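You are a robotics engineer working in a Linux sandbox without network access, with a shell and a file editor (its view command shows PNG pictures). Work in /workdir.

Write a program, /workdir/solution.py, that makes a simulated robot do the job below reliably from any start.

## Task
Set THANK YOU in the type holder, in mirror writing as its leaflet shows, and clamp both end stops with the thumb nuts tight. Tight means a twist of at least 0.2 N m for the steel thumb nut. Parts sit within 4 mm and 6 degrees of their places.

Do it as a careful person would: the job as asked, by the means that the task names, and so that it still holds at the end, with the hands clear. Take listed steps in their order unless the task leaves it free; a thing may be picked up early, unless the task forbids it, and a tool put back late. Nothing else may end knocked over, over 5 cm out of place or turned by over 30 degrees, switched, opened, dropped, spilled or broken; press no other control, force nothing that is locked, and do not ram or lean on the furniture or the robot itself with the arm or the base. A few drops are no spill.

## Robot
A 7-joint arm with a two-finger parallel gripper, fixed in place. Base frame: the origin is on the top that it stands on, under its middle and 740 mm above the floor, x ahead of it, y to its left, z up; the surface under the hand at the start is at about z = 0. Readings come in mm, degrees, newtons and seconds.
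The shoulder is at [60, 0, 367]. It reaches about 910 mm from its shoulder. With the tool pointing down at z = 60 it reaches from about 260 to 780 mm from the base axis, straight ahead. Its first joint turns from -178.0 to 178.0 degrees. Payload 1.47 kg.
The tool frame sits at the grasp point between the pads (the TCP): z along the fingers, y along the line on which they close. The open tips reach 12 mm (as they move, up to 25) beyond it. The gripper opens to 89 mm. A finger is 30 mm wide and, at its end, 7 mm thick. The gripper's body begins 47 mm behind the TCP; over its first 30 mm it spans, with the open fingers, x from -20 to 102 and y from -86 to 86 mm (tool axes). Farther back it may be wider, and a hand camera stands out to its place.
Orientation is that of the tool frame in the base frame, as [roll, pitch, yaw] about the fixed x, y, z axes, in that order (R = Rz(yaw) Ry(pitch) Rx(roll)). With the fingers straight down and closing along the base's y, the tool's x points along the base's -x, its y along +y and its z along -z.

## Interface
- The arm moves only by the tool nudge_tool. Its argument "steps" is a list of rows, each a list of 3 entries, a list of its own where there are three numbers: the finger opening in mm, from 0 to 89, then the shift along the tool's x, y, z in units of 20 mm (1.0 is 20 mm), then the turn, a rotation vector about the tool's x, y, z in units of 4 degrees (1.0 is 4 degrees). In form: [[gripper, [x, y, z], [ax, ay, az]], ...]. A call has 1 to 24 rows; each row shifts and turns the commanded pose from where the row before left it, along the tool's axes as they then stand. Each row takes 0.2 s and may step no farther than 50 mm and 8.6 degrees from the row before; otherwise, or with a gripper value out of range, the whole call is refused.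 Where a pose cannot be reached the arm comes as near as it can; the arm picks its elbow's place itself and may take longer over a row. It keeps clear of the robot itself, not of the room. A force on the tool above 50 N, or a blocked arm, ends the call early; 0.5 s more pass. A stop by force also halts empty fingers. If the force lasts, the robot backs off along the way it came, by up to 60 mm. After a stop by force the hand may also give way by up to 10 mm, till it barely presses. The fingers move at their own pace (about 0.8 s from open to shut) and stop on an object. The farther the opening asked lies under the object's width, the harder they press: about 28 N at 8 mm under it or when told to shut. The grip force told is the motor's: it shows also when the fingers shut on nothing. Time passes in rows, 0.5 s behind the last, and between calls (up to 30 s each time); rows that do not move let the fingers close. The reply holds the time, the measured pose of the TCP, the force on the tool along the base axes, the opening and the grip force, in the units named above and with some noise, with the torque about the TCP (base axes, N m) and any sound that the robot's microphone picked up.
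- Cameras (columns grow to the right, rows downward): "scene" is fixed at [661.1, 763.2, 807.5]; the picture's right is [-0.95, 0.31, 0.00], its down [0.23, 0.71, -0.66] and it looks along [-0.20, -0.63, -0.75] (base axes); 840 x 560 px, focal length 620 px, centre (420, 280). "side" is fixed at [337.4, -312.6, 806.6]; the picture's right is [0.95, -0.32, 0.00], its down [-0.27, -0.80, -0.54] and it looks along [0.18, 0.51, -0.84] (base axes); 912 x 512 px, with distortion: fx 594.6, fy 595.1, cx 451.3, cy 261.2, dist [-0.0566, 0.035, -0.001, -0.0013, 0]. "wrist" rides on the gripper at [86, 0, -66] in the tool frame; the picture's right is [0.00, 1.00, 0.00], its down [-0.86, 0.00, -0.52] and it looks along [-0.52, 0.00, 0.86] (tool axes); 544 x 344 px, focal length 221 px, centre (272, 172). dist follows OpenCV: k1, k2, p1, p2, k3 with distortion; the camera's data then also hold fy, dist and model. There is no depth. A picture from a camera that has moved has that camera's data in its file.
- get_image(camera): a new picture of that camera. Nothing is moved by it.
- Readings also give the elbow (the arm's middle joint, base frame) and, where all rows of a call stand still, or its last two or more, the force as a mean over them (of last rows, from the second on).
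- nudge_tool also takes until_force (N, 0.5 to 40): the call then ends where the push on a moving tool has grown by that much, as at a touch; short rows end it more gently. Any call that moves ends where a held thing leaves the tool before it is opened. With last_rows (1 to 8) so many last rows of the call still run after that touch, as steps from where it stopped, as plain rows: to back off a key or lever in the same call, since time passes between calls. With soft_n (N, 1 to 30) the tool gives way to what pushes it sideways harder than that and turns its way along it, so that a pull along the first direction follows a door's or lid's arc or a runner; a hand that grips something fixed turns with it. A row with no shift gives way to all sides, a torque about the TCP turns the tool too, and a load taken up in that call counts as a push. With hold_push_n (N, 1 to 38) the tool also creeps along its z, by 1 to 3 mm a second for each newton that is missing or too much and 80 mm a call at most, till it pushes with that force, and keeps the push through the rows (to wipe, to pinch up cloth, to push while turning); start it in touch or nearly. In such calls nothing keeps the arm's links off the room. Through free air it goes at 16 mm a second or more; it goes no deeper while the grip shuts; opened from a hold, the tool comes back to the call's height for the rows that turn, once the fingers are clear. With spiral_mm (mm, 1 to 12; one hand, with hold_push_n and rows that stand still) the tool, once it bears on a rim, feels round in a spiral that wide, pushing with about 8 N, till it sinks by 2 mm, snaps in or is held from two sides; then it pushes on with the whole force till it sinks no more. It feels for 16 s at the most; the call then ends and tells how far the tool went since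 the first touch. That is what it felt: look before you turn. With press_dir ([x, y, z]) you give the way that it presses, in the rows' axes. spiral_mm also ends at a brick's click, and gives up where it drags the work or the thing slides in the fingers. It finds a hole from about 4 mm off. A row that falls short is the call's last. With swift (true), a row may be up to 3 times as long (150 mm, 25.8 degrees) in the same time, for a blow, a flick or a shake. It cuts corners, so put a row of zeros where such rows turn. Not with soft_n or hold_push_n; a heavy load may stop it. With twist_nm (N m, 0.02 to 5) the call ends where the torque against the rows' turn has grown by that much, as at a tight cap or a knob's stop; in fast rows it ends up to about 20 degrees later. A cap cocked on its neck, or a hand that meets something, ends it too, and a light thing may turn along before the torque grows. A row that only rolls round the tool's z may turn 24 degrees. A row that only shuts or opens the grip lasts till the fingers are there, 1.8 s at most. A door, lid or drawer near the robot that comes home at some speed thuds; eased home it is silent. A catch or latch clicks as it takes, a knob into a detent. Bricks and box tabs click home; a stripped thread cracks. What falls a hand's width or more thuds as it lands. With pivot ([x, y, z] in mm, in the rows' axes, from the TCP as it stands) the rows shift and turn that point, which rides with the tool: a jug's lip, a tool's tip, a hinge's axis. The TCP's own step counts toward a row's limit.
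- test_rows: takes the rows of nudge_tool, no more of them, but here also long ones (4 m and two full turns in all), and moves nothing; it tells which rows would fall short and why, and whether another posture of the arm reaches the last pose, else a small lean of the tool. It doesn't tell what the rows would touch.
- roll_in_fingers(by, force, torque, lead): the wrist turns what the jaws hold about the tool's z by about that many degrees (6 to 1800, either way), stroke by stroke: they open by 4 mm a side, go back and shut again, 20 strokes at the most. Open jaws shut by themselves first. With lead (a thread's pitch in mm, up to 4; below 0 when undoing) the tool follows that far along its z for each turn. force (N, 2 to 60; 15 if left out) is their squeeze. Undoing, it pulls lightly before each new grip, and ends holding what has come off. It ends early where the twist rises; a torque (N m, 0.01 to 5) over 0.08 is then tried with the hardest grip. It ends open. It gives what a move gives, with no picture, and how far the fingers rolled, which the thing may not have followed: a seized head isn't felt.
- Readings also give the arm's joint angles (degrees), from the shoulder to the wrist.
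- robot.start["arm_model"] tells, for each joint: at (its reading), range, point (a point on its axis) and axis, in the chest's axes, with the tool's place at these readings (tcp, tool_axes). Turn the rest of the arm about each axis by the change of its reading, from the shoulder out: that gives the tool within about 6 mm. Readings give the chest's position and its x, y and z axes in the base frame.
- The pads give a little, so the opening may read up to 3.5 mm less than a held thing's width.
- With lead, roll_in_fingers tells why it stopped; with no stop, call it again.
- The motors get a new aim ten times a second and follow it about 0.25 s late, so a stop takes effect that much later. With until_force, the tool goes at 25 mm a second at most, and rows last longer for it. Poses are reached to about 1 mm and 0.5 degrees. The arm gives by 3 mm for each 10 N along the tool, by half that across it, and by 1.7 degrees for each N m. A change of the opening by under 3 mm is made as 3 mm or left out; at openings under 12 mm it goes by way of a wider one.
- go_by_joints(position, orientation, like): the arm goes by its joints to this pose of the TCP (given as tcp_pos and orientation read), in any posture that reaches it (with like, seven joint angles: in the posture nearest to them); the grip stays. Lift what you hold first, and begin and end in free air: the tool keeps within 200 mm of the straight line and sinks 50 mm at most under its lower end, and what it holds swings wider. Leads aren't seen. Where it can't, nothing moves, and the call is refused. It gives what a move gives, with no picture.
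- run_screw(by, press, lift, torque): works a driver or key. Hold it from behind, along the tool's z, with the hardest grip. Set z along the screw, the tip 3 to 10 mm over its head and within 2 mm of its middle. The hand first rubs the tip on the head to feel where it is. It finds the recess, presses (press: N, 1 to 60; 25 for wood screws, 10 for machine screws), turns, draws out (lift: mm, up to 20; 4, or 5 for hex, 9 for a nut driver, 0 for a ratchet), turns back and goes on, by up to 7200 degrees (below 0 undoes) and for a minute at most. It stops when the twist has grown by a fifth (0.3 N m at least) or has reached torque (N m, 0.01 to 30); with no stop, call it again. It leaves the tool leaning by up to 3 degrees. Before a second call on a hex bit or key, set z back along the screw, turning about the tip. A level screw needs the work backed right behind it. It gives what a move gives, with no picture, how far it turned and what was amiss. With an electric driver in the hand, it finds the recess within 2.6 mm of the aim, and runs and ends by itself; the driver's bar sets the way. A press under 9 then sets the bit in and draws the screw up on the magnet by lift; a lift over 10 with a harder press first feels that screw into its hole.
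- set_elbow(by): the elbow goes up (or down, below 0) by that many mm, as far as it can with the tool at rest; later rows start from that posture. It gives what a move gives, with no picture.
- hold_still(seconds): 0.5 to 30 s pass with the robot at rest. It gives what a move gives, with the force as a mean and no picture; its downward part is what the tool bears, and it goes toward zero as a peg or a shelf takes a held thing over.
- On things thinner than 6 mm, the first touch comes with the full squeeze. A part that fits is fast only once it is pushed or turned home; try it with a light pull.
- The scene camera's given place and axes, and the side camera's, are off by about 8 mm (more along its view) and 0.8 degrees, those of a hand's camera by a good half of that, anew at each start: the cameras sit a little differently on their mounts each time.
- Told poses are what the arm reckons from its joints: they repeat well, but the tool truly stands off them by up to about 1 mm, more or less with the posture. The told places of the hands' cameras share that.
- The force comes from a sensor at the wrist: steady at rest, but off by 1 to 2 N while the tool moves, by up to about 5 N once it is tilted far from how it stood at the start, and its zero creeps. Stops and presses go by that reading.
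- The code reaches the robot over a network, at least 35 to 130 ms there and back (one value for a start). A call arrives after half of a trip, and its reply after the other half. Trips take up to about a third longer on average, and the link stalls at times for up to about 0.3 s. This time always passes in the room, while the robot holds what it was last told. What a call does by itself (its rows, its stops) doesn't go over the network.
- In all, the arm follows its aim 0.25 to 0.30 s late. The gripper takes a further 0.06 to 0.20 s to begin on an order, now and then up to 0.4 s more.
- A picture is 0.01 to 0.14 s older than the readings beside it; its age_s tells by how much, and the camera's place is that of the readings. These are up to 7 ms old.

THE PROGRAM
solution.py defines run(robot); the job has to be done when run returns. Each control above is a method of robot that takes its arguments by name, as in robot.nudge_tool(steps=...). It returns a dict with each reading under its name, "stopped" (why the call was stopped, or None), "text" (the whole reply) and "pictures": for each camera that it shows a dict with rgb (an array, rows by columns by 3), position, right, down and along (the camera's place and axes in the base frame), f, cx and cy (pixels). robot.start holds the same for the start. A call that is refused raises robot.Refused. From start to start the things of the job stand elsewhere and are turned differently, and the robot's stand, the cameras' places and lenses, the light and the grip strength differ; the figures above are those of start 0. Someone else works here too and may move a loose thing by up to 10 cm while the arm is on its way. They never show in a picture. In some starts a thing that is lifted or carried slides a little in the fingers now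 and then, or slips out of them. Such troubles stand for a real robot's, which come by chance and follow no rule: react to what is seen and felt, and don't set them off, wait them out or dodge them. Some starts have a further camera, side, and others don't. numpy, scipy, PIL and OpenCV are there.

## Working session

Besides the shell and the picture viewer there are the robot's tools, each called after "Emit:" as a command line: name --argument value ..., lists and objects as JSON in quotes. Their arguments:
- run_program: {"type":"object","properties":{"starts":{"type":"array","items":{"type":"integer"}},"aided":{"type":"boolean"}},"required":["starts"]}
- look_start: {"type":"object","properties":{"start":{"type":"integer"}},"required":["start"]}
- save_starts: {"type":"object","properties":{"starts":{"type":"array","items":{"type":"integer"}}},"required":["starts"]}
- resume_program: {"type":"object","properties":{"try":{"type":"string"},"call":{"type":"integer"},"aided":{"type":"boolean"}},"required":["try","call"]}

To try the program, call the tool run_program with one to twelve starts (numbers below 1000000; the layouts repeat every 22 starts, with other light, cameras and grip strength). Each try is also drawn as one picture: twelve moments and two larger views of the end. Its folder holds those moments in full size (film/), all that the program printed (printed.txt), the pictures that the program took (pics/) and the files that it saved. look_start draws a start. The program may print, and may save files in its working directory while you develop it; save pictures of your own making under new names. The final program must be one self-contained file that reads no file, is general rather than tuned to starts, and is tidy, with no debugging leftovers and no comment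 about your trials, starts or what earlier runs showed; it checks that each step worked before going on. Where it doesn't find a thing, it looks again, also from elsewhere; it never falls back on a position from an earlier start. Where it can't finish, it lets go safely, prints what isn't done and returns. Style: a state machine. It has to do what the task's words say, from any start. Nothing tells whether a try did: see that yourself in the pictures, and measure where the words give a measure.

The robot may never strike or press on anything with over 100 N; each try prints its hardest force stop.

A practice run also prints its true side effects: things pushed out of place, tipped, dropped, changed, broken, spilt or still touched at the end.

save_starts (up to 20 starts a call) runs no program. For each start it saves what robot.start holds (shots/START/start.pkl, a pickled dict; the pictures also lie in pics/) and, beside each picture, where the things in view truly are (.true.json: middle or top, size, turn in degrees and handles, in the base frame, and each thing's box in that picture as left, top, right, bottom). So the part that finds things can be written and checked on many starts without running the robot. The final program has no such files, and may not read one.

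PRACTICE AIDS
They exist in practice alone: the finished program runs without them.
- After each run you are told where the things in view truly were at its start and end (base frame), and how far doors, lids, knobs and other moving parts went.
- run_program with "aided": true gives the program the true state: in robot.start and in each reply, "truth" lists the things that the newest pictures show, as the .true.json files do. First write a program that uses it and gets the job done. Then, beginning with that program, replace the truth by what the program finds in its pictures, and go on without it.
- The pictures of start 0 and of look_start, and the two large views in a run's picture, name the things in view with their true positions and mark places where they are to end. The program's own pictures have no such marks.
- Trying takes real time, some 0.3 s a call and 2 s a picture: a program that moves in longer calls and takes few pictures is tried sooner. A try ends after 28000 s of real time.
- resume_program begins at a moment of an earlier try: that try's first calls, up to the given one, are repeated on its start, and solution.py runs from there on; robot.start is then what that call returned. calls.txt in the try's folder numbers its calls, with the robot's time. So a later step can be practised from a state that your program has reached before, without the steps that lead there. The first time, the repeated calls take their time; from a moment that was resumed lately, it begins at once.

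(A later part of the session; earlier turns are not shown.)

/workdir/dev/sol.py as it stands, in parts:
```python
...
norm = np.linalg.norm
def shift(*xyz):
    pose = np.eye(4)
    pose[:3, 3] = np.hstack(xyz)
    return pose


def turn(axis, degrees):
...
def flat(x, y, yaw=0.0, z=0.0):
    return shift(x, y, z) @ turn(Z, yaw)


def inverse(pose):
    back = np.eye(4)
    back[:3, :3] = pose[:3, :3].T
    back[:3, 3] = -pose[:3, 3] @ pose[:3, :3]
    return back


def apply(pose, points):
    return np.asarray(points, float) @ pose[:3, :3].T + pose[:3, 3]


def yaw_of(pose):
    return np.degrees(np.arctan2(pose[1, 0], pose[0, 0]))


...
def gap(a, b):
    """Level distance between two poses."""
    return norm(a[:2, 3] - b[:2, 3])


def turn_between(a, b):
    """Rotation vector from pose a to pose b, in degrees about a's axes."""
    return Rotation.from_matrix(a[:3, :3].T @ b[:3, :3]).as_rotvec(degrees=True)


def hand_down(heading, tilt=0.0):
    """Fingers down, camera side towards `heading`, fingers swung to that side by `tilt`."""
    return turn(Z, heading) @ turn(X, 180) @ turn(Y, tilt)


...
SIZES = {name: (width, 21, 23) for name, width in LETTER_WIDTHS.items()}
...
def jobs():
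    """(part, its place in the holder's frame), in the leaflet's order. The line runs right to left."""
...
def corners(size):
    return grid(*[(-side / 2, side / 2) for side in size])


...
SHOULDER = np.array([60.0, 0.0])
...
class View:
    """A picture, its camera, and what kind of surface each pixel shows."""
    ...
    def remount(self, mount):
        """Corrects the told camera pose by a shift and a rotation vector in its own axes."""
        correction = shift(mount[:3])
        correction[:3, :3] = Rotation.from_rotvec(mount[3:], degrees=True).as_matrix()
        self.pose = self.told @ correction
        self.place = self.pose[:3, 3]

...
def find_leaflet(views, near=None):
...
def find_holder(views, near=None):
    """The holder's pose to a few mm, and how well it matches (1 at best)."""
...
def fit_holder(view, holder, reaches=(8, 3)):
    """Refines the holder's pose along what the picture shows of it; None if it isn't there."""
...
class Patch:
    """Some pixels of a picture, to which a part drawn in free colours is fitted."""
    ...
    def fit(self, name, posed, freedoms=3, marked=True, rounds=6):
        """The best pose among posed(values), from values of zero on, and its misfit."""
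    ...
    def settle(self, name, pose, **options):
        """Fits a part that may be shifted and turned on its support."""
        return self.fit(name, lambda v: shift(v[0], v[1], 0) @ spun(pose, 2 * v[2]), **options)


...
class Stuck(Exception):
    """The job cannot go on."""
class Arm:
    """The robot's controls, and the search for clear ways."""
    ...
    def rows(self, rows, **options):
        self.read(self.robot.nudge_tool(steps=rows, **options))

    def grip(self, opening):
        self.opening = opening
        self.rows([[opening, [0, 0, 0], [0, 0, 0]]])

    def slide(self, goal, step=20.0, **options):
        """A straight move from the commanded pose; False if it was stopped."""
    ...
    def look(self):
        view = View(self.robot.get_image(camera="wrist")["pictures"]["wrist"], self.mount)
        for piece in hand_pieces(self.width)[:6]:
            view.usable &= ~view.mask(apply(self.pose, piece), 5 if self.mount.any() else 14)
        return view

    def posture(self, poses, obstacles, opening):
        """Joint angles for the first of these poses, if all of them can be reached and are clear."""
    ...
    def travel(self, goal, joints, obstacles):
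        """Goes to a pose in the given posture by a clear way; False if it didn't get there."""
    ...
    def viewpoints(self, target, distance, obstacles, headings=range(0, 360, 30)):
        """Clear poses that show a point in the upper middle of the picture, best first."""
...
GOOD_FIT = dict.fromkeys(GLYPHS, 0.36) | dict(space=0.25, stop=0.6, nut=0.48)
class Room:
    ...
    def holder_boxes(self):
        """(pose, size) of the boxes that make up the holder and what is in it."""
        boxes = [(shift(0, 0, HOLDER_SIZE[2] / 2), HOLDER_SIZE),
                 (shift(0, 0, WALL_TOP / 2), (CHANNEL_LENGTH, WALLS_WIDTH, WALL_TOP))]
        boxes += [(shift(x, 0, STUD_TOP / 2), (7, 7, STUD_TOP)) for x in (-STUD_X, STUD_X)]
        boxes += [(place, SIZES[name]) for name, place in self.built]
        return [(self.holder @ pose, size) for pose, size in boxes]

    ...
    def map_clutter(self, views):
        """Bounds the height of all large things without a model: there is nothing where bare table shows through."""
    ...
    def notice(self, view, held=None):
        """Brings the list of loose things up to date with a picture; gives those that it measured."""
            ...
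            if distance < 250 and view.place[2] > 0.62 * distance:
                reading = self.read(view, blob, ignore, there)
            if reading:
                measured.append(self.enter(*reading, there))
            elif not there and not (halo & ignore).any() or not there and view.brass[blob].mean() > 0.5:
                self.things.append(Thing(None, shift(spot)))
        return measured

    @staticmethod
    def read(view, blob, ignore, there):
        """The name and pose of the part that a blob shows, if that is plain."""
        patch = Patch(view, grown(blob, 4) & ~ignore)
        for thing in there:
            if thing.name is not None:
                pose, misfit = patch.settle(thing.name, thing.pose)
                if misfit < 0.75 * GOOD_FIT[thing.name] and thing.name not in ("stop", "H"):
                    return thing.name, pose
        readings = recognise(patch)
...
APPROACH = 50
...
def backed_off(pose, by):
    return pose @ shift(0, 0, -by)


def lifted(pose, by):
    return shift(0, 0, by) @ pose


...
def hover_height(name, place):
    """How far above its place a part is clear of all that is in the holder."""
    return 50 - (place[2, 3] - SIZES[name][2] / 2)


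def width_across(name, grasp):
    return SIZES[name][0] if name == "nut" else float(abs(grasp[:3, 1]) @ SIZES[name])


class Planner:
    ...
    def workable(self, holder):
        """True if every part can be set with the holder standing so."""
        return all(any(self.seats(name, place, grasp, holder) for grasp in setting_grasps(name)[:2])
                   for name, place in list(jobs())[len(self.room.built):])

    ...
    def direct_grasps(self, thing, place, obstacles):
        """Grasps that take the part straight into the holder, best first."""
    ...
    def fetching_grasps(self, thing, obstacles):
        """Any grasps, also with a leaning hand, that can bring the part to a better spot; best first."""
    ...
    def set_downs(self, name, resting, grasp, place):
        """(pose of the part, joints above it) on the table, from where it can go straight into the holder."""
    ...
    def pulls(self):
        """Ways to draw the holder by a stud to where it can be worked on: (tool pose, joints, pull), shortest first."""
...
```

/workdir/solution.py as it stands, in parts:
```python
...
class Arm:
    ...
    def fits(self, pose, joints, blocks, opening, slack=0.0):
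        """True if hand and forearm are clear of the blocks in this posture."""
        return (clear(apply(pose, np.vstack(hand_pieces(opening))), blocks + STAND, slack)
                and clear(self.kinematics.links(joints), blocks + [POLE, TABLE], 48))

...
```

View /workdir/start0/pics/000_scene.png

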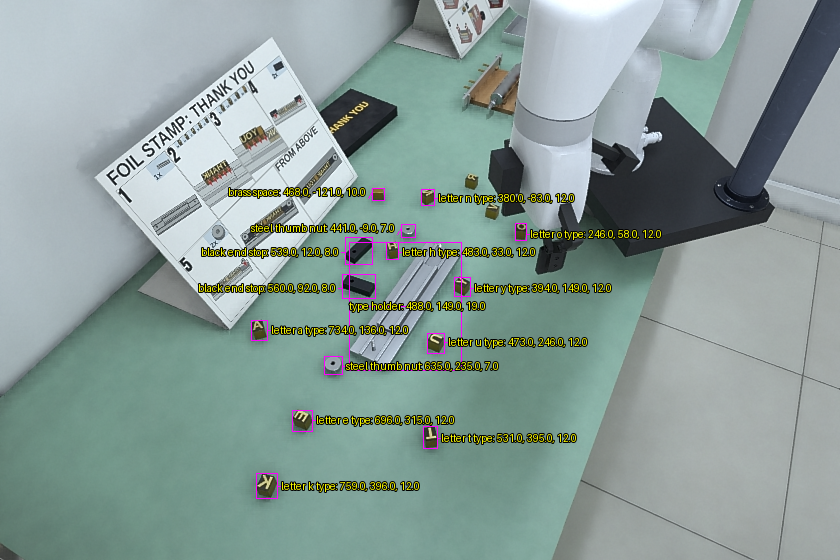

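```bash
cd /workdir; cat > dev/build.py <<'E'
import glob,sys,re
def build(extra=(),out='/workdir/dev/sol.py',debug=True):
    s=''.join(open(f).read().rstrip('\n')+'\n\n\n' for f in sorted(glob.glob('/workdir/dev/src/*.py')))
    s=s.rstrip('\n')+'\n'
    if not debug: s=''.join(l for l in s.splitlines(True) if not l.rstrip().endswith('#D'))
    for e in extra: s+='\n\n'+open('/workdir/dev/'+e).read()
    open(out,'w').write(s)
if __name__=='__main__':
    build(['x_dbg.py'])
    if len(sys.argv)>1:
        ex=[e for e in sys.argv[1:] if e!='-']
        build((['x_dbg.py'] if ex else [])+ex,'/workdir/solution.py',bool(ex))
E
cat > dev/x_dbg.py <<'E'
DBG=[]
def dbg(*a):
    def f(x):
        if isinstance(x,np.ndarray) and x.shape==(4,4): return '<%.1f %.1f %.1f|%.1f>'%(*x[:3,3],yaw_of(x))
        if isinstance(x,np.ndarray): return '['+' '.join('%.2f'%v for v in x.ravel())+']'
        if isinstance(x,float): return '%.2f'%x
        return str(x)
    DBG.append(' '.join(f(x) for x in a))
E
cat > dev/x_tap.py <<'E'
import pickle,traceback,time
LOG=[]
class Tap:
    def __init__(s,r): s.r=r; s.start=r.start; s.Refused=r.Refused; s.last=r.start; s.n=0; s.job=None
    def __getattr__(s,n):
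        def f(**k):
            s.n+=1
            try: r=getattr(s.r,n)(**k)
            except s.r.Refused as e: dbg('  REFUSED',n,str(e)[:150]); raise
            if n=='get_image':
                p=dict(r['pictures'][k['camera']]); p['png']=cv2.imencode('.png',p.pop('rgb'))[1]
                LOG.append(dict(pic=p,truth=r.get('truth'),tag=STATE[0],cam=k['camera'],mount=s.job.arm.mount.copy(),holder=s.job.room.holder,grasp=s.job.grasp,
                    st={a:b for a,b in s.last.items() if a not in('pictures','truth','arm_model')}))
                dbg('  pic',len(LOG)-1,'call',s.n)
            elif 'tcp_pos' in r:
                s.last=r
                if r['stopped']: dbg('  stopped',n,r['stopped'],r['tcp_pos'],r['wrist_force'])
                if 'hear' in r['text'] or 'sound' in r['text']: dbg('  SOUND',[l for l in r['text'].split('\n') if 'hear' in l or 'sound' in l])
            return r
        return f
STATE=['']
def run(robot):
    tap=Tap(robot); job=tap.job=Job(tap)
    try: job.run()
    except Exception: traceback.print_exc(); dbg(traceback.format_exc())
    dbg('END clock',tap.last['clock'],'calls',tap.n,'pics',len(LOG),'cpu',time.process_time())
    pickle.dump(LOG,open('log.pkl','wb')); open('dbg.txt','w').write('\n'.join(DBG)+'\n')
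    print('\n'.join(l[:160] for l in DBG if l.startswith('!')or l.startswith('END'))[-900:])
E
cat > dev/src/80_job.py <<'E'
# ---------------------------------------------------------------- the job

ATTEMPTS = 9
NUT_TORQUE = 0.35


class Job:
    """The state machine: each state is a method that returns the next one."""

    def __init__(self, robot):
        self.arm, self.room = Arm(robot), Room()
        self.planner = Planner(self.arm, self.room)
        self.todo = list(jobs())
        self.overviews = []
        self.setbacks = 0
        self.thing = self.grasp = self.seat = None

    def run(self):
        state = self.survey
        try:
            while state is not None:
                dbg(state.__name__, self.todo[0][0] if self.todo else '', self.arm.pose)  #D
                globals().get('STATE', [0])[0] = state.__name__ + ' ' + (self.todo[0][0] if self.todo else '')  #D
                state = state()
        except (Stuck, self.arm.robot.Refused) as reason:
            self.give_up(reason)

    # ------------------------------------------------------------ helpers

    def setback(self, reason, state):
        """Counts something that didn't work, and goes on with the state that mends it."""
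        dbg('! setback', self.todo[0][0] if self.todo else '', reason)  #D
        self.setbacks += 1
        if self.setbacks > ATTEMPTS:
            raise Stuck(reason)
        return state

    def go(self, options):
        """Goes to the first of these (pose, joints) that there is a way to."""
        obstacles = self.room.obstacles()
        return any(self.arm.travel(pose, joints, obstacles) for pose, joints in itertools.islice(options, 6))

    def view_of(self, target, distance, headings=range(0, 360, 30)):
        if self.go(self.arm.viewpoints(target, distance, self.room.obstacles(), headings)):
            return self.arm.look()
        return None

    def sweep(self):
        """Pictures of the whole work place from high up; each sweep is taken from other places."""
        ahead = apply(self.room.leaflet, 96 * X)[:2] - SHOULDER
        bearings = np.degrees(np.arctan2(ahead[1], ahead[0])) + np.linspace(-62, 62, 5)
        radius = (420, 480, 360)[self.setbacks % 3]
        views = []
        for index in sorted(range(5), reverse=self.arm.joints[0] > bearings[2]):
            poses = [shift(SHOULDER, 0) @ turn(Z, np.clip(bearings[index], -limit, limit)) @ shift(radius, 0, 330)
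                     @ hand_down(-90 if index > 2 else 90, 18) for limit in (112, 100, 88)]
            postures = [(pose, self.arm.posture([pose], self.room.obstacles(), self.arm.width)) for pose in poses]
            if self.go(entry for entry in postures if entry[1] is not None):
                views.append(self.arm.look())
        return views

    def measure_holder(self, near):
        """Finds the holder anew from above; False if it isn't seen."""
        views = [self.view_of(near[:3, 3], distance, yaw_of(near) + np.array(headings))
                 for distance, headings in ((300, range(0, 360, 30)), (220, (60, 90, 120, 240, 270, 300)))]
        views = [view for view in views if view is not None]
        holder = find_holder(views)[0] if views else None
        for view in views:
            holder = holder if holder is None else fit_holder(view, holder, (16, 8, 3))
        if holder is not None:
            self.room.holder = holder @ turn(Z, 180 * (holder[:3, 0] @ near[:3, 0] < 0))
        return holder is not None

    def held_pose(self, view):
        """Where the picture shows the held part, in the tool frame, and how well it fits."""
        name, expected = self.thing.name, self.arm.pose @ inverse(self.grasp)
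        patch = Patch(view, view.mask(apply(expected, corners(SIZES[name])), 3), on_table=False)
        pose, misfit = patch.fit(name, lambda v: self.arm.pose @ shift(v[0], v[1], 0) @ inverse(self.grasp), 2)
        return inverse(self.arm.pose) @ pose, misfit

    def holding(self):
        return -3.5 < self.arm.width - width_across(self.thing.name, self.grasp) < 2

    def let_go(self):
        self.arm.grip(width_across(self.thing.name, self.grasp) + 10)
        self.arm.load = None
        self.arm.slide(backed_off(self.arm.aim, APPROACH))

    # ------------------------------------------------------------ getting to know the table

    def survey(self):
        self.arm.slide(lifted(self.arm.aim, max(0, 330 - self.arm.pose[2, 3])), 40)
        self.arm.grip(37)
        scene = View(self.arm.robot.get_image(camera="scene")["pictures"]["scene"])
        self.room.leaflet, score = find_leaflet([scene])
        dbg('  leaflet', self.room.leaflet, score)  #D
        if score < 0.5:
            self.arm.slide(turn(Z, -20 * np.sign(self.arm.pose[1, 3])) @ self.arm.aim)
            return self.setback("the leaflet was not found", self.survey)
        self.overviews = self.sweep()
        self.room.holder, score = find_holder(self.overviews) if self.overviews else (None, 0)
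        dbg('  holder', self.room.holder, score, len(self.overviews))  #D
        if score < 0.06:
            self.room.holder = None
            return self.setback("the holder was not found", self.survey)
        return self.calibrate

    def calibrate(self):
        holder, views = self.room.holder, []
        for x, y, heading, distance in ((70, 0, 90, 230), (0, 60, 0, 200), (-70, 0, 270, 230), (0, -60, 180, 200)):
            headings = yaw_of(holder) + heading + np.array([0, 25, -25])
            views.append(self.view_of(apply(holder, (x, y, 12)), distance + 15 * self.setbacks, headings))
        views = [view for view in views if view is not None]
        mount, holder, error = calibrate(views, holder) if len(views) > 2 else (None, None, np.inf)
        dbg('  calibrated', mount, holder, error, len(views))  #D
        if error > 0.8:
            return self.setback("the holder could not be measured", self.survey)
        self.arm.mount, self.room.holder = mount, holder
        for view in self.overviews:
            view.remount(mount)
        self.room.leaflet = find_leaflet(self.overviews, self.room.leaflet)[0]
        self.room.map_clutter(self.overviews + views)
        for view in self.overviews + views:
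            self.room.notice(view)
        dbg('  leaflet', self.room.leaflet, 'things', [(t.name, t.pose[:2, 3].round().tolist()) for t in self.room.things])  #D
        return self.inspect

    def inspect(self):
        """Looks from close by at the next thing that isn't known yet."""
        unknown = [thing for thing in self.room.things if thing.name is None and thing.looks < 3]
        if not unknown:
            dbg('  things', [(t.name, t.pose[:2, 3].round().tolist()) for t in self.room.things])  #D
            return self.make_room
        thing = min(unknown, key=lambda thing: gap(thing.pose, self.arm.pose))
        headings = yaw_of(self.arm.pose) + np.arange(90, 271, 30) if thing.looks else range(0, 360, 30)
        thing.looks += 1
        view = self.view_of(thing.pose[:3, 3], 190 - 20 * thing.looks, headings)
        if view is not None:
            seen = self.room.notice(view)  #D
            dbg('  look at', thing.pose, thing.looks, [t.name for t in seen])  #D
        return self.inspect

    def make_room(self):
        """Draws the holder by a stud to where the hand can work on all of it, if it has to."""
        if self.planner.workable(self.room.holder):
            return self.choose
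        for tool, joints, pull in itertools.islice(self.planner.pulls(), 4):
            self.arm.grip(20)
            if self.go([(backed_off(tool, APPROACH), joints)]):
                break
        else:
            raise Stuck("the holder stands where the hand cannot work on it")
        dbg('! pull', tool, pull)  #D
        if self.arm.slide(tool, 5, until_force=8):
            self.arm.grip(0)
            self.arm.slide(shift(pull) @ tool, 3)
            self.arm.grip(20)
        self.arm.slide(backed_off(self.arm.aim, APPROACH))
        self.arm.grip(37)
        if not self.measure_holder(self.room.holder):
            raise Stuck("the holder was lost from sight")
        return self.setback("the holder could not be drawn clear", self.make_room)

    # ------------------------------------------------------------ fetching a part

    def choose(self):
        if not self.todo:
            return self.finish
        name = self.todo[0][0]
        known = [thing for thing in self.room.things if thing.name == name]
        if not known:
            return self.search
        self.thing = min(known, key=lambda thing: gap(thing.pose, self.arm.pose))
        return self.pick

    def search(self):
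        """Looks all over the table for a part that is not where it was seen."""
        for thing in self.room.things:
            thing.looks = 0
        for view in self.sweep():
            self.room.notice(view)
        return self.setback(f"the {self.todo[0][0]} was not found", self.inspect)

    def pick(self):
        thing, (name, place) = self.thing, self.todo[0]
        obstacles = self.room.obstacles(without=thing)
        direct = self.planner.direct_grasps(thing, place, obstacles)
        for grasp, opening, joints in (direct or self.planner.fetching_grasps(thing, obstacles))[:4]:
            if abs(opening - self.arm.opening) > 1:
                self.arm.grip(opening)
            if self.go([(backed_off(thing.pose @ grasp, APPROACH), joints)]):
                break
        else:
            thing.name, thing.looks = None, 0
            return self.setback(f"the {name} cannot be reached", self.inspect)
        view, before = self.arm.look(), thing.pose
        if not self.room.remeasure(view, thing):
            thing.name, thing.looks = None, 0
            self.room.notice(view)
            return self.setback(f"the {name} is no longer where it was seen", self.inspect)
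        dbg('  remeasured', inverse(before) @ thing.pose, 'direct', bool(direct), opening)  #D
        if gap(before, thing.pose) > 3 or norm(turn_between(before, thing.pose)) > 6:
            return self.setback(f"the {name} keeps moving", self.pick)
        tool = thing.pose @ grasp
        self.arm.slide(backed_off(tool, 26))
        if not self.arm.slide(tool, 5, until_force=6):
            self.arm.slide(backed_off(tool, APPROACH))
            return self.setback(f"the fingers met something above the {name}", self.pick)
        self.grasp = grasp
        self.arm.grip(width_across(name, grasp) - 8)
        dbg('  gripped', self.arm.width, inverse(tool) @ self.arm.pose)  #D
        if not self.holding():
            self.arm.grip(opening)
            self.arm.slide(backed_off(tool, APPROACH))
            return self.setback(f"the {name} could not be gripped", self.pick)
        held, misfit = self.held_pose(self.arm.look())  #D
        dbg('  in hand', held[:3, 3] - inverse(grasp)[:3, 3], misfit)  #D
        self.room.things.remove(thing)
        self.arm.load = apply(inverse(grasp), corners(SIZES[name]))
        self.arm.slide(lifted(tool, 45), 12)
        return self.carry if direct else self.set_down

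    def set_down(self):
        """Puts the held part on a free spot, from where it can be taken with a better grasp."""
        thing, (name, place) = self.thing, self.todo[0]
        for pose, joints in itertools.islice(self.planner.set_downs(name, thing.pose, self.grasp, place), 4):
            if self.go([(lifted(pose @ self.grasp, 40), joints)]):
                break
        else:
            raise Stuck(f"there is no free spot for the {name}")
        if not self.holding():
            return self.lost
        self.arm.slide(lifted(pose @ self.grasp, 12))
        self.arm.slide(lifted(pose @ self.grasp, -2), 1.5, until_force=3)
        self.let_go()
        thing.pose = pose
        self.room.things.append(thing)
        return self.pick

    def lost(self):
        self.arm.load = None
        self.arm.grip(37)
        return self.setback(f"the {self.thing.name} slipped out of the fingers", self.search)

    # ------------------------------------------------------------ setting it

    def carry(self):
        """Brings the part above its place, and measures both."""
        name, place = self.todo[0]
        if not self.holding():
            return self.lost
        seats = sorted(self.planner.seats(name, place, self.grasp), key=lambda entry: abs(entry[1][6]))
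        for self.seat, joints in seats:
            if self.go([(lifted(self.room.holder @ self.seat @ self.grasp, hover_height(name, place)), joints)]):
                break
        else:
            return self.setback(f"there is no way to the place of the {name}", self.set_down)
        if not self.holding():
            return self.lost
        view = self.arm.look()
        held, misfit = self.held_pose(view)
        dbg('  in hand', held[:3, 3] - inverse(self.grasp)[:3, 3], misfit, self.arm.width)  #D
        view.usable &= ~view.mask(apply(self.arm.pose, self.arm.load), 4)
        holder = fit_holder(view, self.room.holder)
        dbg('  holder', None if holder is None else inverse(self.room.holder) @ holder)  #D
        if holder is None or gap(holder, self.room.holder) > 3:
            if not self.measure_holder(self.room.holder):
                raise Stuck("the holder was lost from sight")
            return self.setback("the holder keeps moving", self.carry)
        self.room.holder = holder
        return {"stop": self.insert_stop, "nut": self.insert_nut}.get(name, self.insert_type)

    def tool_at(self, x=0.0, y=0.0, z=0.0, yaw=0.0):
        """The tool's pose for the part standing so far off its place, along the axes of that place."""
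        place = self.todo[0][1]
        return self.room.holder @ place @ flat(x, y, yaw, z) @ inverse(place) @ self.seat @ self.grasp

    def off_place(self):
        """How far the held part is from its place, along the axes of that place."""
        return (inverse(self.room.holder @ self.todo[0][1]) @ self.arm.pose @ inverse(self.grasp))[:3, 3]

    def insert_type(self):
        """Lowers a type into the channel a little short of the line, then slides it up to its neighbour."""
        self.arm.slide(self.tool_at(x=-4, z=30))
        for side in (0, 0.6, -0.6, 1.2, -1.2, 1.8, -1.8):
            self.arm.slide(self.tool_at(-4, side, 11), 8)
            dbg('  above', self.off_place())  #D
            self.arm.slide(self.tool_at(-4, side, -2), 1, until_force=4)
            dbg('  down', side, self.off_place(), self.arm.force)  #D
            if self.off_place()[2] < 3:
                break
        else:
            self.arm.slide(self.tool_at(x=-4, z=30))
            return self.setback("a type does not go into the channel", self.set_down)
        self.arm.slide(self.tool_at(0, side, self.off_place()[2] + 0.3), 1)
        dbg('  slid', self.off_place(), self.arm.force)  #D
        self.let_go()
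        return self.check

    def insert_stop(self):
        self.arm.slide(self.tool_at(x=3, z=38))
        self.arm.slide(self.tool_at(x=3, z=28), 4)
        for x, y in [(0, 0)] + [apply(turn(Z, angle), out * X)[:2] for out in (0.8, 1.6) for angle in range(0, 360, 60)]:
            self.arm.slide(self.tool_at(x, y, 28), 4)
            dbg('  above', self.off_place())  #D
            self.arm.slide(self.tool_at(x, y, -2), 1.3, until_force=8)
            dbg('  down', x, y, self.off_place(), self.arm.force)  #D
            if self.off_place()[2] < 2:
                break
        else:
            self.arm.slide(self.tool_at(z=38))
            return self.setback("a stop does not go over its stud", self.set_down)
        self.let_go()
        return self.check

    def insert_nut(self):
        for x, y in [(0, 0)] + [apply(turn(Z, angle), out * X)[:2] for out in (0.8, 1.6) for angle in range(0, 360, 60)]:
            self.arm.slide(self.tool_at(x, y, 13), 5)
            dbg('  above', self.off_place())  #D
            self.arm.slide(self.tool_at(x, y, 2), 1, until_force=4)
            dbg('  down', x, y, self.off_place(), self.arm.force)  #D
            if self.off_place()[2] < 7.5:
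                return self.tighten
        self.arm.slide(self.tool_at(z=23))
        return self.setback("a nut does not go onto its stud", self.set_down)

    def tighten(self):
        self.arm.rows([[self.arm.opening, [0, 0, 0], [0, 0, 0]]] * 6, hold_push_n=6)
        for _ in range(6):
            reply = self.arm.read(self.arm.robot.roll_in_fingers(by=900, force=15, torque=NUT_TORQUE, lead=1.0))
            dbg('  rolled', reply.get('fingers rolled'), self.off_place(), self.arm.width)  #D
            if self.arm.stopped:
                break
        tight = "torque asked" in (self.arm.stopped or "") and self.off_place()[2] < 2.5
        self.arm.aim = self.arm.pose
        self.let_go()
        if not tight:
            raise Stuck("a nut did not come tight")
        return self.check

    def check(self):
        self.arm.look()
        self.room.built.append(self.todo.pop(0))
        self.setbacks = 0
        return self.choose

    def finish(self):
        self.view_of(self.room.holder[:3, 3], 200, yaw_of(self.room.holder) + np.array([90, 270]))
        print("THANK YOU is set and both end stops are clamped.")

    def give_up(self, reason):
        print(f"Not done: {', '.join(name for name, _ in self.todo)}; {reason}.")


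def run(robot):
    Job(robot).run()
E
python3 - <<'E'
import re
p='/workdir/dev/src/65_room.py'; s=open(p).read()
s=s.replace('''    @staticmethod
    def read(''','''    def remeasure(self, view, thing):
        """Measures a known part again; False if the picture doesn't show it there."""
        mask = view.mask(apply(thing.pose, corners(SIZES[thing.name])), 5)
        others = [(other.pose, SIZES[other.name or "O"]) for other in self.things if other is not thing]
        for pose, size in others + self.holder_boxes():
            mask &= ~view.mask(apply(pose, corners(size)), 2)
        if (mask & view.usable).sum() < 300:
            return False
        pose, misfit = Patch(view, mask).settle(thing.name, thing.pose)
        dbg('  misfit', misfit)  #D
        if misfit < GOOD_FIT[thing.name]:
            thing.pose = shift(pose[:3, 3] - thing.pose[:3, 3]) @ thing.pose if thing.name == "nut" else pose
        return misfit < GOOD_FIT[thing.name]

    @staticmethod
    def read(''')
open(p,'w').write(s)
p='/workdir/dev/src/80_job.py'; s=open(p).read()
s=s.replace('''            seen = self.room.notice(view)  #D
            dbg('  look at', thing.pose, thing.looks, [t.name for t in seen])  #D
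''','''            self.room.notice(view)
            dbg('  look at', thing.pose, thing.looks, ''.join((t.name or '?')[0] for t in self.room.things))  #D
''')
open(p,'w').write(s)
E
python3 dev/build.py x_tap.py; python3 -c "import solution"
```

```text
(no output)
```

Emit:
run_program --starts '[0]' --aided true

```text
start 0: the program ran to its end; ended at 844 s after 302 calls; force stops 0; side effects: none; picture: runs/014_start0/film.png
truly, at the start (base frame, mm): type holder middle [488.0, 149.0, 19.0], turned -135.0 degrees; letter t type middle [531.0, 395.0, 12.0], turned -9.0 degrees; letter h type middle [483.0, 33.0, 12.0], turned -2.0 degrees; letter a type middle [734.0, 136.0, 12.0], turned -179.0 degrees; letter n type middle [380.0, -83.0, 12.0], turned -70.0 degrees; letter k type middle [759.0, 396.0, 12.0], turned 148.0 degrees; brass space middle [468.0, -121.0, 10.0], turned -105.0 degrees; letter y type middle [394.0, 149.0, 12.0], turned -142.0 degrees; letter o type middle [246.0, 58.0, 12.0], turned 156.0 degrees; letter u type middle [473.0, 246.0, 12.0], turned 45.0 degrees; black end stop middle [560.0, 92.0, 8.0], turned -41.0 degrees; black end stop middle [539.0, 12.0, 8.0], turned 38.0 degrees; steel thumb nut middle [635.0, 235.0, 7.0], turned 177.0 degrees; steel thumb nut middle [441.0, -9.0, 7.0], turned 17.0 degrees; letter e type middle [696.0, 315.0, 12.0], turned -132.0 degrees
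truly, at the end (base frame, mm): type holder middle [488.0, 149.0, 19.0], turned -135.0 degrees; letter t type middle [536.0, 197.0, 32.0], turned 45.0 degrees; letter h type middle [524.0, 185.0, 32.0], turned 45.0 degrees; letter a type middle [512.0, 173.0, 32.0], turned 45.0 degrees; letter n type middle [500.0, 160.0, 32.0], turned -135.0 degrees; letter k type middle [487.0, 148.0, 32.0], turned 45.0 degrees; brass space middle [476.0, 137.0, 30.0], turned -135.0 degrees; letter y type middle [465.0, 126.0, 32.0], turned 45.0 degrees; letter o type middle [452.0, 114.0, 32.0], turned -135.0 degrees; letter u type middle [440.0, 101.0, 32.0], turned 45.0 degrees; black end stop middle [561.0, 221.0, 19.0], turned 45.0 degrees; black end stop middle [415.0, 76.0, 19.0], turned -135.0 degrees; steel thumb nut middle [407.0, 68.0, 33.0], turned -92.0 degrees; steel thumb nut middle [569.0, 230.0, 33.0], turned 170.0 degrees; letter v type middle [276.0, -7.0, 12.0], turned -135.0 degrees; letter e type middle [696.0, 315.0, 12.0], turned -132.0 degrees
THANK YOU is set and both end stops are clamped.
! setback space the space is no longer where it was seen
! setback space the space is no longer where it was seen
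END clock 843.40 calls 302 pics 77 cpu 13.46
```

View /workdir/runs/014_start0/film.png

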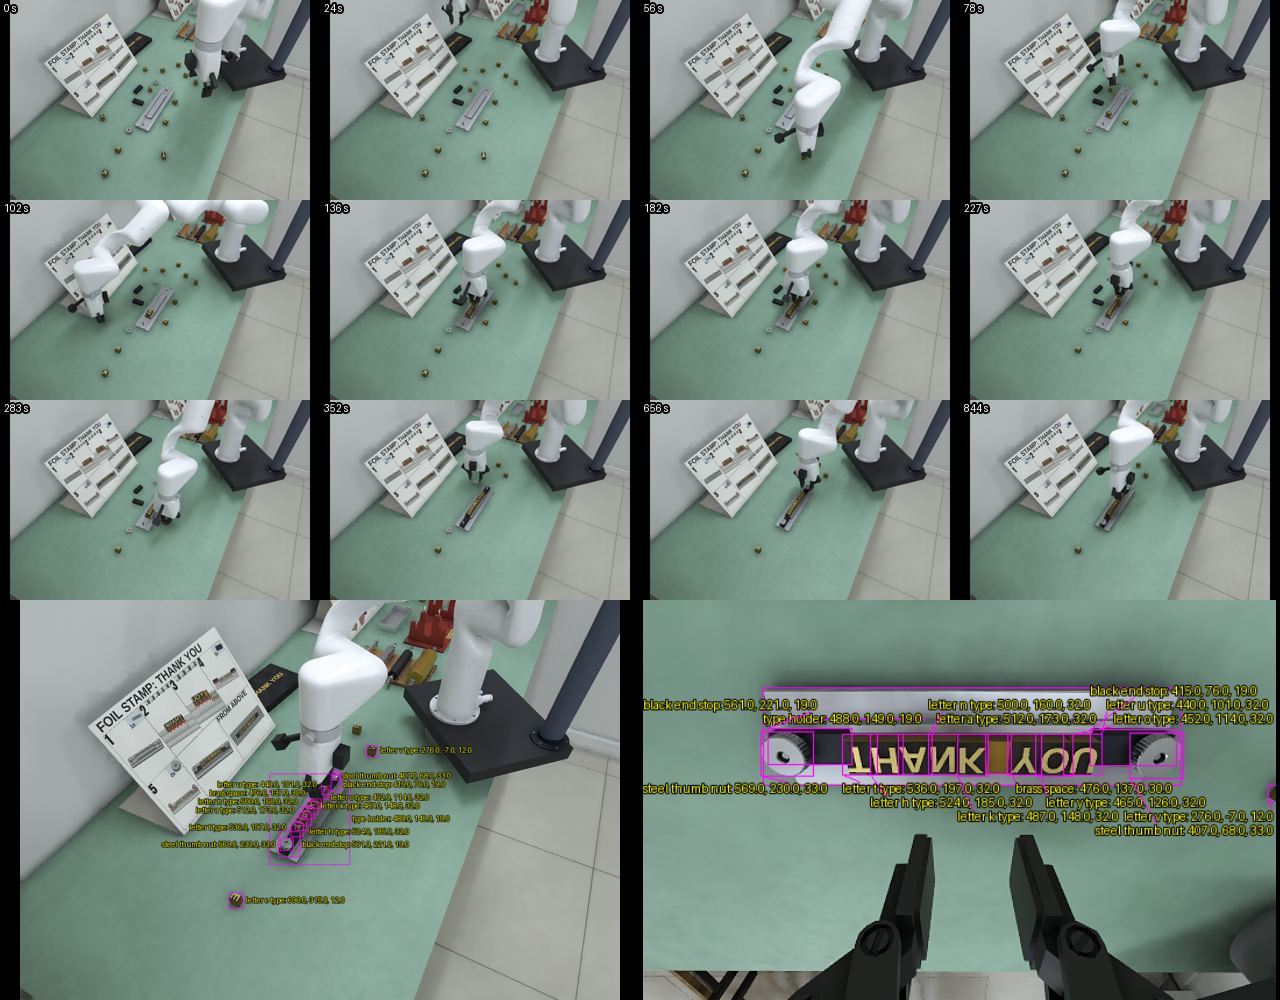

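```bash
cd /workdir; cut -c1-220 runs/014_start0/dbg.txt | grep -v '  pic' | head -230
```

```text
survey T <390.4 329.1 307.8|180.0>
  leaflet <619.0 -62.0 0.0|-42.0> 1.00
  holder <481.0 138.0 0.0|45.8> 0.19 5
calibrate T <180.0 -400.8 329.6|16.7>
  calibrated [-5.47 -1.26 4.16 -0.70 -0.38 -0.12] <488.5 148.6 0.0|45.0> 0.22 4
  leaflet <633.0 -42.0 0.0|-44.0> things [(None, [276.0, -9.0]), (None, [533.0, 397.0]), (None, [245.0, 56.0]), (None, [379.0, -85.0]), (None, [282.0, -100.0]), (None, [540.0, 11.0]), (None, [736.0, 137.0]), (None, [636.
inspect T <532.3 119.2 136.3|-109.4>
  look at <540.1 11.5 10.0|0.0> 1 ??????????UnsYsH
inspect T <556.9 39.7 105.3|-119.8>
  look at <469.2 -123.6 10.0|0.0> 1 ?????????UsYsHsn
inspect T <498.2 -107.2 106.2|-150.2>
  look at <379.1 -84.6 10.0|0.0> 1 ???????UsYsHnVNs
inspect T <407.9 -67.5 105.7|-150.0>
  look at <281.6 -100.4 10.0|0.0> 1 ?????UsYsHnNsRVO
inspect T <310.3 -83.6 105.9|-150.0>
  look at <636.2 236.8 10.0|0.0> 1 ???UsYsHnNsRVOEn
inspect T <606.9 252.8 106.0|-30.0>
  look at <532.6 397.0 10.0|0.0> 1 ??UsYsHnNsRVOEnT
inspect T <500.5 395.6 105.9|0.1>
  look at <762.2 398.1 10.0|0.0> 1 ?UsYsHnNsRVOEnTK
inspect T <709.9 366.6 90.5|30.0>
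  look at <736.2 137.2 10.0|0.0> 1 UsYsHnNsRVOETKAn
inspect T <704.3 136.1 105.4|-0.1>
  things [('U', [474.0, 245.0]), ('stop', [560.0, 93.0]), ('Y', [394.0, 149.0]), ('stop', [540.0, 12.0]), ('H', [483.0, 34.0]), ('nut', [441.0, -10.0]), ('N', [380.0, -82.0]), ('space', [468.0, -121.0]), ('R', [284.0, -9
make_room T <704.3 136.1 105.4|-0.1>
choose T <704.3 136.1 105.4|-0.1>
pick T <704.3 136.1 105.4|-0.1>
  misfit 0.21
  remeasured <0.0 -0.2 0.0|-0.1> direct True 37.00
  gripped 21.10 <0.2 -0.5 -0.4|-0.1>
  in hand [-0.72 -0.41 0.00] 0.31
carry T <522.8 396.1 80.4|-8.6>
  in hand [-0.46 -0.63 0.00] 0.30 21.10
  holder <0.2 0.5 0.0|0.0>
insert_type T <529.9 189.8 85.9|45.0>
  above [-4.22 0.04 11.44]
  stopped nudge_tool stopped in row 13: the force on the tool changed by as much as was asked; the commanded pose now lies on the row's line, as far along as the tool got [527.4, 188.4, 56.3] [-0.3, -0.1, 0.2]
  down 0 [-3.34 0.11 0.52] [-0.30 -0.10 0.20]
  slid [-0.96 0.32 1.04] [-0.40 -0.10 -0.90]
check T <529.4 190.3 107.0|44.9>
choose H <529.4 190.3 107.0|44.9>
pick H <529.4 190.3 107.0|44.9>
  misfit 0.20
  remeasured <-0.4 -0.9 0.0|-0.2> direct True 37.00
  gripped 21.10 <0.2 -0.3 -0.3|-0.1>
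  in hand [-0.35 0.13 0.00] 0.26
carry H <474.1 33.5 81.0|-2.3>
  in hand [0.18 -0.30 0.00] 0.31 21.10
  holder <0.5 -0.0 0.0|-0.0>
insert_type H <518.1 179.4 85.5|44.9>
  above [-3.86 0.42 11.63]
  stopped nudge_tool stopped in row 13: the force on the tool changed by as much as was asked; the commanded pose now lies on the row's line, as far along as the tool got [516.2, 176.8, 56.1] [-0.4, -0.1, 0.0]
  down 0 [-3.72 -0.01 0.33] [-0.40 -0.10 0.00]
  slid [-0.56 0.07 0.64] [-0.70 -0.10 -0.90]
check H <518.2 179.8 106.6|45.0>
choose A <518.2 179.8 106.6|45.0>
pick A <518.2 179.8 106.6|45.0>
  misfit 0.20
  remeasured <0.4 -1.2 0.0|-0.2> direct True 37.00
  gripped 21.10 <-0.2 0.2 -0.5|-0.2>
  in hand [0.60 0.10 -0.00] 0.28
carry A <740.8 136.7 80.8|1.6>
  in hand [0.10 -0.04 0.00] 0.34 21.10
  holder <0.0 -0.3 0.0|0.0>
insert_type A <507.0 167.9 86.3|-135.0>
  above [-3.60 -0.03 11.84]
  stopped nudge_tool stopped in row 13: the force on the tool changed by as much as was asked; the commanded pose now lies on the row's line, as far along as the tool got [504.9, 164.9, 56.4] [-0.7, 0.0, 0.3]
  down 0 [-3.88 -0.27 0.64] [-0.70 0.00 0.30]
  slid [-0.34 0.44 1.24] [-0.50 0.00 -0.80]
check A <507.1 168.7 106.9|-135.0>
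choose N <507.1 168.7 106.9|-135.0>
pick N <507.1 168.7 106.9|-135.0>
  misfit 0.20
  remeasured <-1.0 0.1 0.0|-0.4> direct True 37.00
  gripped 21.10 <0.1 -0.1 -0.7|-0.3>
  in hand [0.36 -0.34 0.00] 0.31
carry N <382.5 -91.4 80.9|110.5>
  in hand [0.47 -0.30 -0.00] 0.33 21.10
  holder <-1.5 0.1 0.0|-0.1>
insert_type N <494.5 154.2 85.6|45.3>
  above [-3.52 -0.08 11.51]
  stopped nudge_tool stopped in row 13: the force on the tool changed by as much as was asked; the commanded pose now lies on the row's line, as far along as the tool got [490.4, 151.2, 56.5] [-0.4, -0.1, 0.2]
  down 0 [-4.16 0.13 0.71] [-0.40 -0.10 0.20]
  slid [0.15 -0.08 1.21] [-0.30 -0.20 -0.70]
check N <493.6 153.4 106.9|44.8>
choose K <493.6 153.4 106.9|44.8>
pick K <493.6 153.4 106.9|44.8>
  misfit 0.17
  remeasured <0.7 0.4 0.0|0.2> direct False 34.00
  gripped 17.60 <0.0 -0.0 -0.0|-0.3>
  in hand [-0.33 -0.24 -0.00] 0.29
set_down K <754.2 387.9 77.8|58.0>
  stopped nudge_tool stopped in row 10: the force on the tool changed by as much as was asked; the commanded pose now lies on the row's line, as far along as the tool got [621.2, 293.0, 33.1] [0.1, -0.2, 0.2]
pick K <604.4 268.8 74.1|57.8>
  misfit 0.21
  remeasured <-1.0 -0.7 0.0|0.5> direct True 37.00
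  gripped 21.10 <-0.2 -0.4 -0.2|-0.0>
  in hand [-0.23 -0.06 0.00] 0.25
carry K <632.1 295.9 79.8|148.2>
  in hand [-0.44 -0.33 0.00] 0.34 21.10
  holder <-0.0 0.3 0.0|0.1>
insert_type K <482.3 143.0 85.3|45.0>
  above [-4.25 0.10 10.92]
  stopped nudge_tool stopped in row 13: the force on the tool changed by as much as was asked; the commanded pose now lies on the row's line, as far along as the tool got [479.3, 140.1, 56.0] [-0.5, -0.4, 0.2]
  down 0 [-3.61 -0.12 0.22] [-0.50 -0.40 0.20]
  slid [-1.00 -0.05 0.82] [-0.10 -0.80 -0.80]
check K <481.0 142.7 106.3|45.0>
choose space <481.0 142.7 106.3|45.0>
pick space <481.0 142.7 106.3|45.0>
  misfit 0.79
! setback space the space is no longer where it was seen
inspect space <465.8 -130.1 85.9|75.1>
  things [('U', [474.0, 245.0]), ('stop', [560.0, 93.0]), ('Y', [394.0, 149.0]), ('stop', [540.0, 12.0]), ('nut', [441.0, -10.0]), ('R', [284.0, -99.0]), ('V', [277.0, -6.0]), ('O', [247.0, 59.0]), ('E', [697.0, 315.0]),
make_room space <465.8 -130.1 85.9|75.1>
choose space <465.8 -130.1 85.9|75.1>
pick space <465.8 -130.1 85.9|75.1>
  misfit 0.54
! setback space the space is no longer where it was seen
inspect space <404.7 -128.1 86.2|77.6>
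  things [('U', [474.0, 245.0]), ('stop', [560.0, 93.0]), ('Y', [394.0, 149.0]), ('stop', [540.0, 12.0]), ('nut', [441.0, -10.0]), ('V', [277.0, -6.0]), ('O', [247.0, 59.0]), ('E', [697.0, 315.0]), ('nut', [635.0, 235.0]
make_room space <404.7 -128.1 86.2|77.6>
choose space <404.7 -128.1 86.2|77.6>
pick space <404.7 -128.1 86.2|77.6>
  misfit 0.14
  remeasured <-0.2 0.6 0.0|-0.1> direct True 37.00
  gripped 21.10 <0.3 -0.0 0.2|-0.1>
  in hand [-0.96 0.40 -0.00] 0.23
carry space <383.4 -127.4 80.6|78.1>
  in hand [-0.48 -0.32 0.00] 0.26 21.10
  holder <-0.0 -0.2 0.0|-0.0>
insert_type space <469.1 129.6 85.3|45.3>
  above [-4.48 0.31 11.06]
  stopped nudge_tool stopped in row 13: the force on the tool changed by as much as was asked; the commanded pose now lies on the row's line, as far along as the tool got [466.4, 127.3, 55.8] [-0.6, -0.1, -0.1]
  down 0 [-3.49 0.17 0.06] [-0.60 -0.10 -0.10]
  slid [-0.75 0.32 0.78] [-0.20 -0.40 -0.70]
check space <468.3 129.7 106.8|44.8>
choose Y <468.3 129.7 106.8|44.8>
pick Y <468.3 129.7 106.8|44.8>
  misfit 0.20
  remeasured <0.1 -0.5 0.0|0.0> direct True 37.00
  gripped 21.10 <-0.4 0.2 -0.2|0.1>
  in hand [-0.07 -0.28 0.00] 0.27
carry Y <400.0 154.6 81.0|38.0>
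  in hand [-0.04 -0.08 -0.00] 0.58 21.10
  holder <0.7 -0.3 0.0|-0.1>
insert_type Y <458.8 120.0 86.0|-134.8>
  above [-4.22 0.24 11.21]
  stopped nudge_tool stopped in row 13: the force on the tool changed by as much as was asked; the commanded pose now lies on the row's line, as far along as the tool got [456.8, 117.1, 56.0] [-0.4, -0.8, 0.2]
  down 0 [-4.08 -0.14 0.21] [-0.40 -0.80 0.20]
  slid [0.40 -0.28 0.47] [-0.20 -0.70 -1.10]
check Y <458.8 120.0 106.4|-135.2>
choose O <458.8 120.0 106.4|-135.2>
pick O <458.8 120.0 106.4|-135.2>
  misfit 0.22
  remeasured <-0.5 -1.4 0.0|-1.8> direct False 37.00
  gripped 21.10 <-0.2 0.0 0.0|-0.3>
  in hand [-0.03 0.01 0.00] 0.33
set_down O <244.1 58.4 77.1|-24.0>
  stopped nudge_tool stopped in row 10: the force on the tool changed by as much as was asked; the commanded pose now lies on the row's line, as far along as the tool got [298.2, 125.9, 32.3] [0.0, -0.6, -0.3]
pick O <309.5 119.9 80.5|-24.1>
  misfit 0.19
  remeasured <0.2 0.2 0.0|0.2> direct True 37.00
  gripped 21.10 <-0.5 0.6 -0.1|-0.1>
  in hand [-1.37 -0.20 -0.00] 0.23
carry O <293.5 127.6 80.4|-24.0>
  in hand [-1.55 0.14 -0.00] 0.28 21.10
  holder <-0.0 -0.1 0.0|0.1>
insert_type O <447.3 107.7 85.4|44.8>
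  above [-3.43 0.37 11.01]
  stopped nudge_tool stopped in row 13: the force on the tool changed by as much as was asked; the commanded pose now lies on the row's line, as far along as the tool got [445.0, 105.4, 55.8] [-0.2, -0.8, -0.1]
  down 0 [-3.50 0.16 0.01] [-0.20 -0.80 -0.10]
  slid [-0.32 0.15 0.51] [0.20 -1.00 -0.60]
check O <446.9 107.4 106.5|44.8>
choose U <446.9 107.4 106.5|44.8>
pick U <446.9 107.4 106.5|44.8>
  misfit 0.22
  remeasured <-0.7 0.0 0.0|0.2> direct True 37.00
  gripped 21.10 <0.1 0.2 -0.1|0.0>
  in hand [-0.36 0.28 0.00] 0.25
carry U <467.1 239.2 80.7|45.3>
  in hand [0.27 0.17 0.00] 0.26 21.10
  holder <0.0 -0.1 0.0|-0.0>
insert_type U <433.9 94.7 86.1|45.3>
  above [-3.92 -0.29 11.22]
  stopped nudge_tool stopped in row 13: the force on the tool changed by as much as was asked; the commanded pose now lies on the row's line, as far along as the tool got [431.7, 91.9, 55.6] [-0.4, -0.6, -0.1]
  down 0 [-4.21 -0.00 -0.18] [-0.40 -0.60 -0.10]
  slid [-0.60 0.07 0.72] [-0.60 -0.90 -0.90]
check U <434.5 94.0 106.0|44.8>
choose stop <434.5 94.0 106.0|44.8>
pick stop <434.5 94.0 106.0|44.8>
  misfit 0.32
  remeasured <-0.5 -0.1 0.0|0.1> direct True 37.00
  gripped 20.90 <0.4 -0.4 -0.0|0.1>
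  in hand [-0.38 -0.06 -0.00] 0.33
carry stop <559.9 93.1 77.1|-40.8>
  in hand [-0.68 0.17 0.00] 0.48 20.90
  holder <0.3 0.2 0.0|-0.0>
insert_stop stop <561.0 221.8 82.2|45.0>
  above [-0.53 -0.11 27.43]
  down 0 0 [-0.13 0.11 0.33] [-0.70 -0.90 0.30]
check stop <561.4 221.5 94.0|44.8>
choose stop <561.4 221.5 94.0|44.8>
pick stop <561.4 221.5 94.0|44.8>
  misfit 0.31
  remeasured <-0.9 -1.0 0.0|-0.3> direct True 37.00
  gripped 21.10 <0.1 -0.0 -0.2|-0.2>
  in hand [-0.13 0.44 -0.00] 0.35
carry stop <539.7 10.9 76.7|37.8>
  in hand [-0.81 -0.36 0.00] 0.34 21.10
  holder <-0.5 0.0 0.0|0.1>
insert_stop stop <415.9 76.3 81.9|-135.0>
  above [0.04 0.29 28.43]
  stopped nudge_tool stopped in row 17: the force on the tool changed by as much as was asked; the commanded pose now lies on the row's line, as far along as the tool got [415.8, 75.4, 56.3] [-0.3, -0.9, -0.2]
  down 0 0 [0.09 0.43 12.23] [-0.30 -0.90 -0.20]
  above [0.93 -0.99 27.43]
  down 0.80 0.00 [0.14 -0.14 0.33] [0.00 -1.00 0.90]
check stop <414.5 75.6 93.5|-134.9>
choose nut <414.5 75.6 93.5|-134.9>
pick nut <414.5 75.6 93.5|-134.9>
  misfit 0.11
  remeasured <0.7 1.1 0.0|0.0> direct True 42
  gripped 25.20 <0.2 0.4 0.1|-0.1>
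  in hand [-0.75 -0.25 -0.00] 0.25
carry nut <441.3 -8.4 73.3|-119.9>
  in hand [0.42 -0.43 0.00] 0.72 25.20
  holder <0.6 0.2 0.0|-0.1>
insert_nut nut <569.3 229.7 78.3|45.0>
  above [0.34 0.12 12.83]
  stopped nudge_tool stopped in row 7: the force on the tool changed by as much as was asked; the commanded pose now lies on the row's line, as far along as the tool got [569.6, 230.4, 64.8] [-0.5, -1.3, -1.0]
  down 0 0 [0.16 -0.03 9.23] [-0.50 -1.30 -1.00]
```

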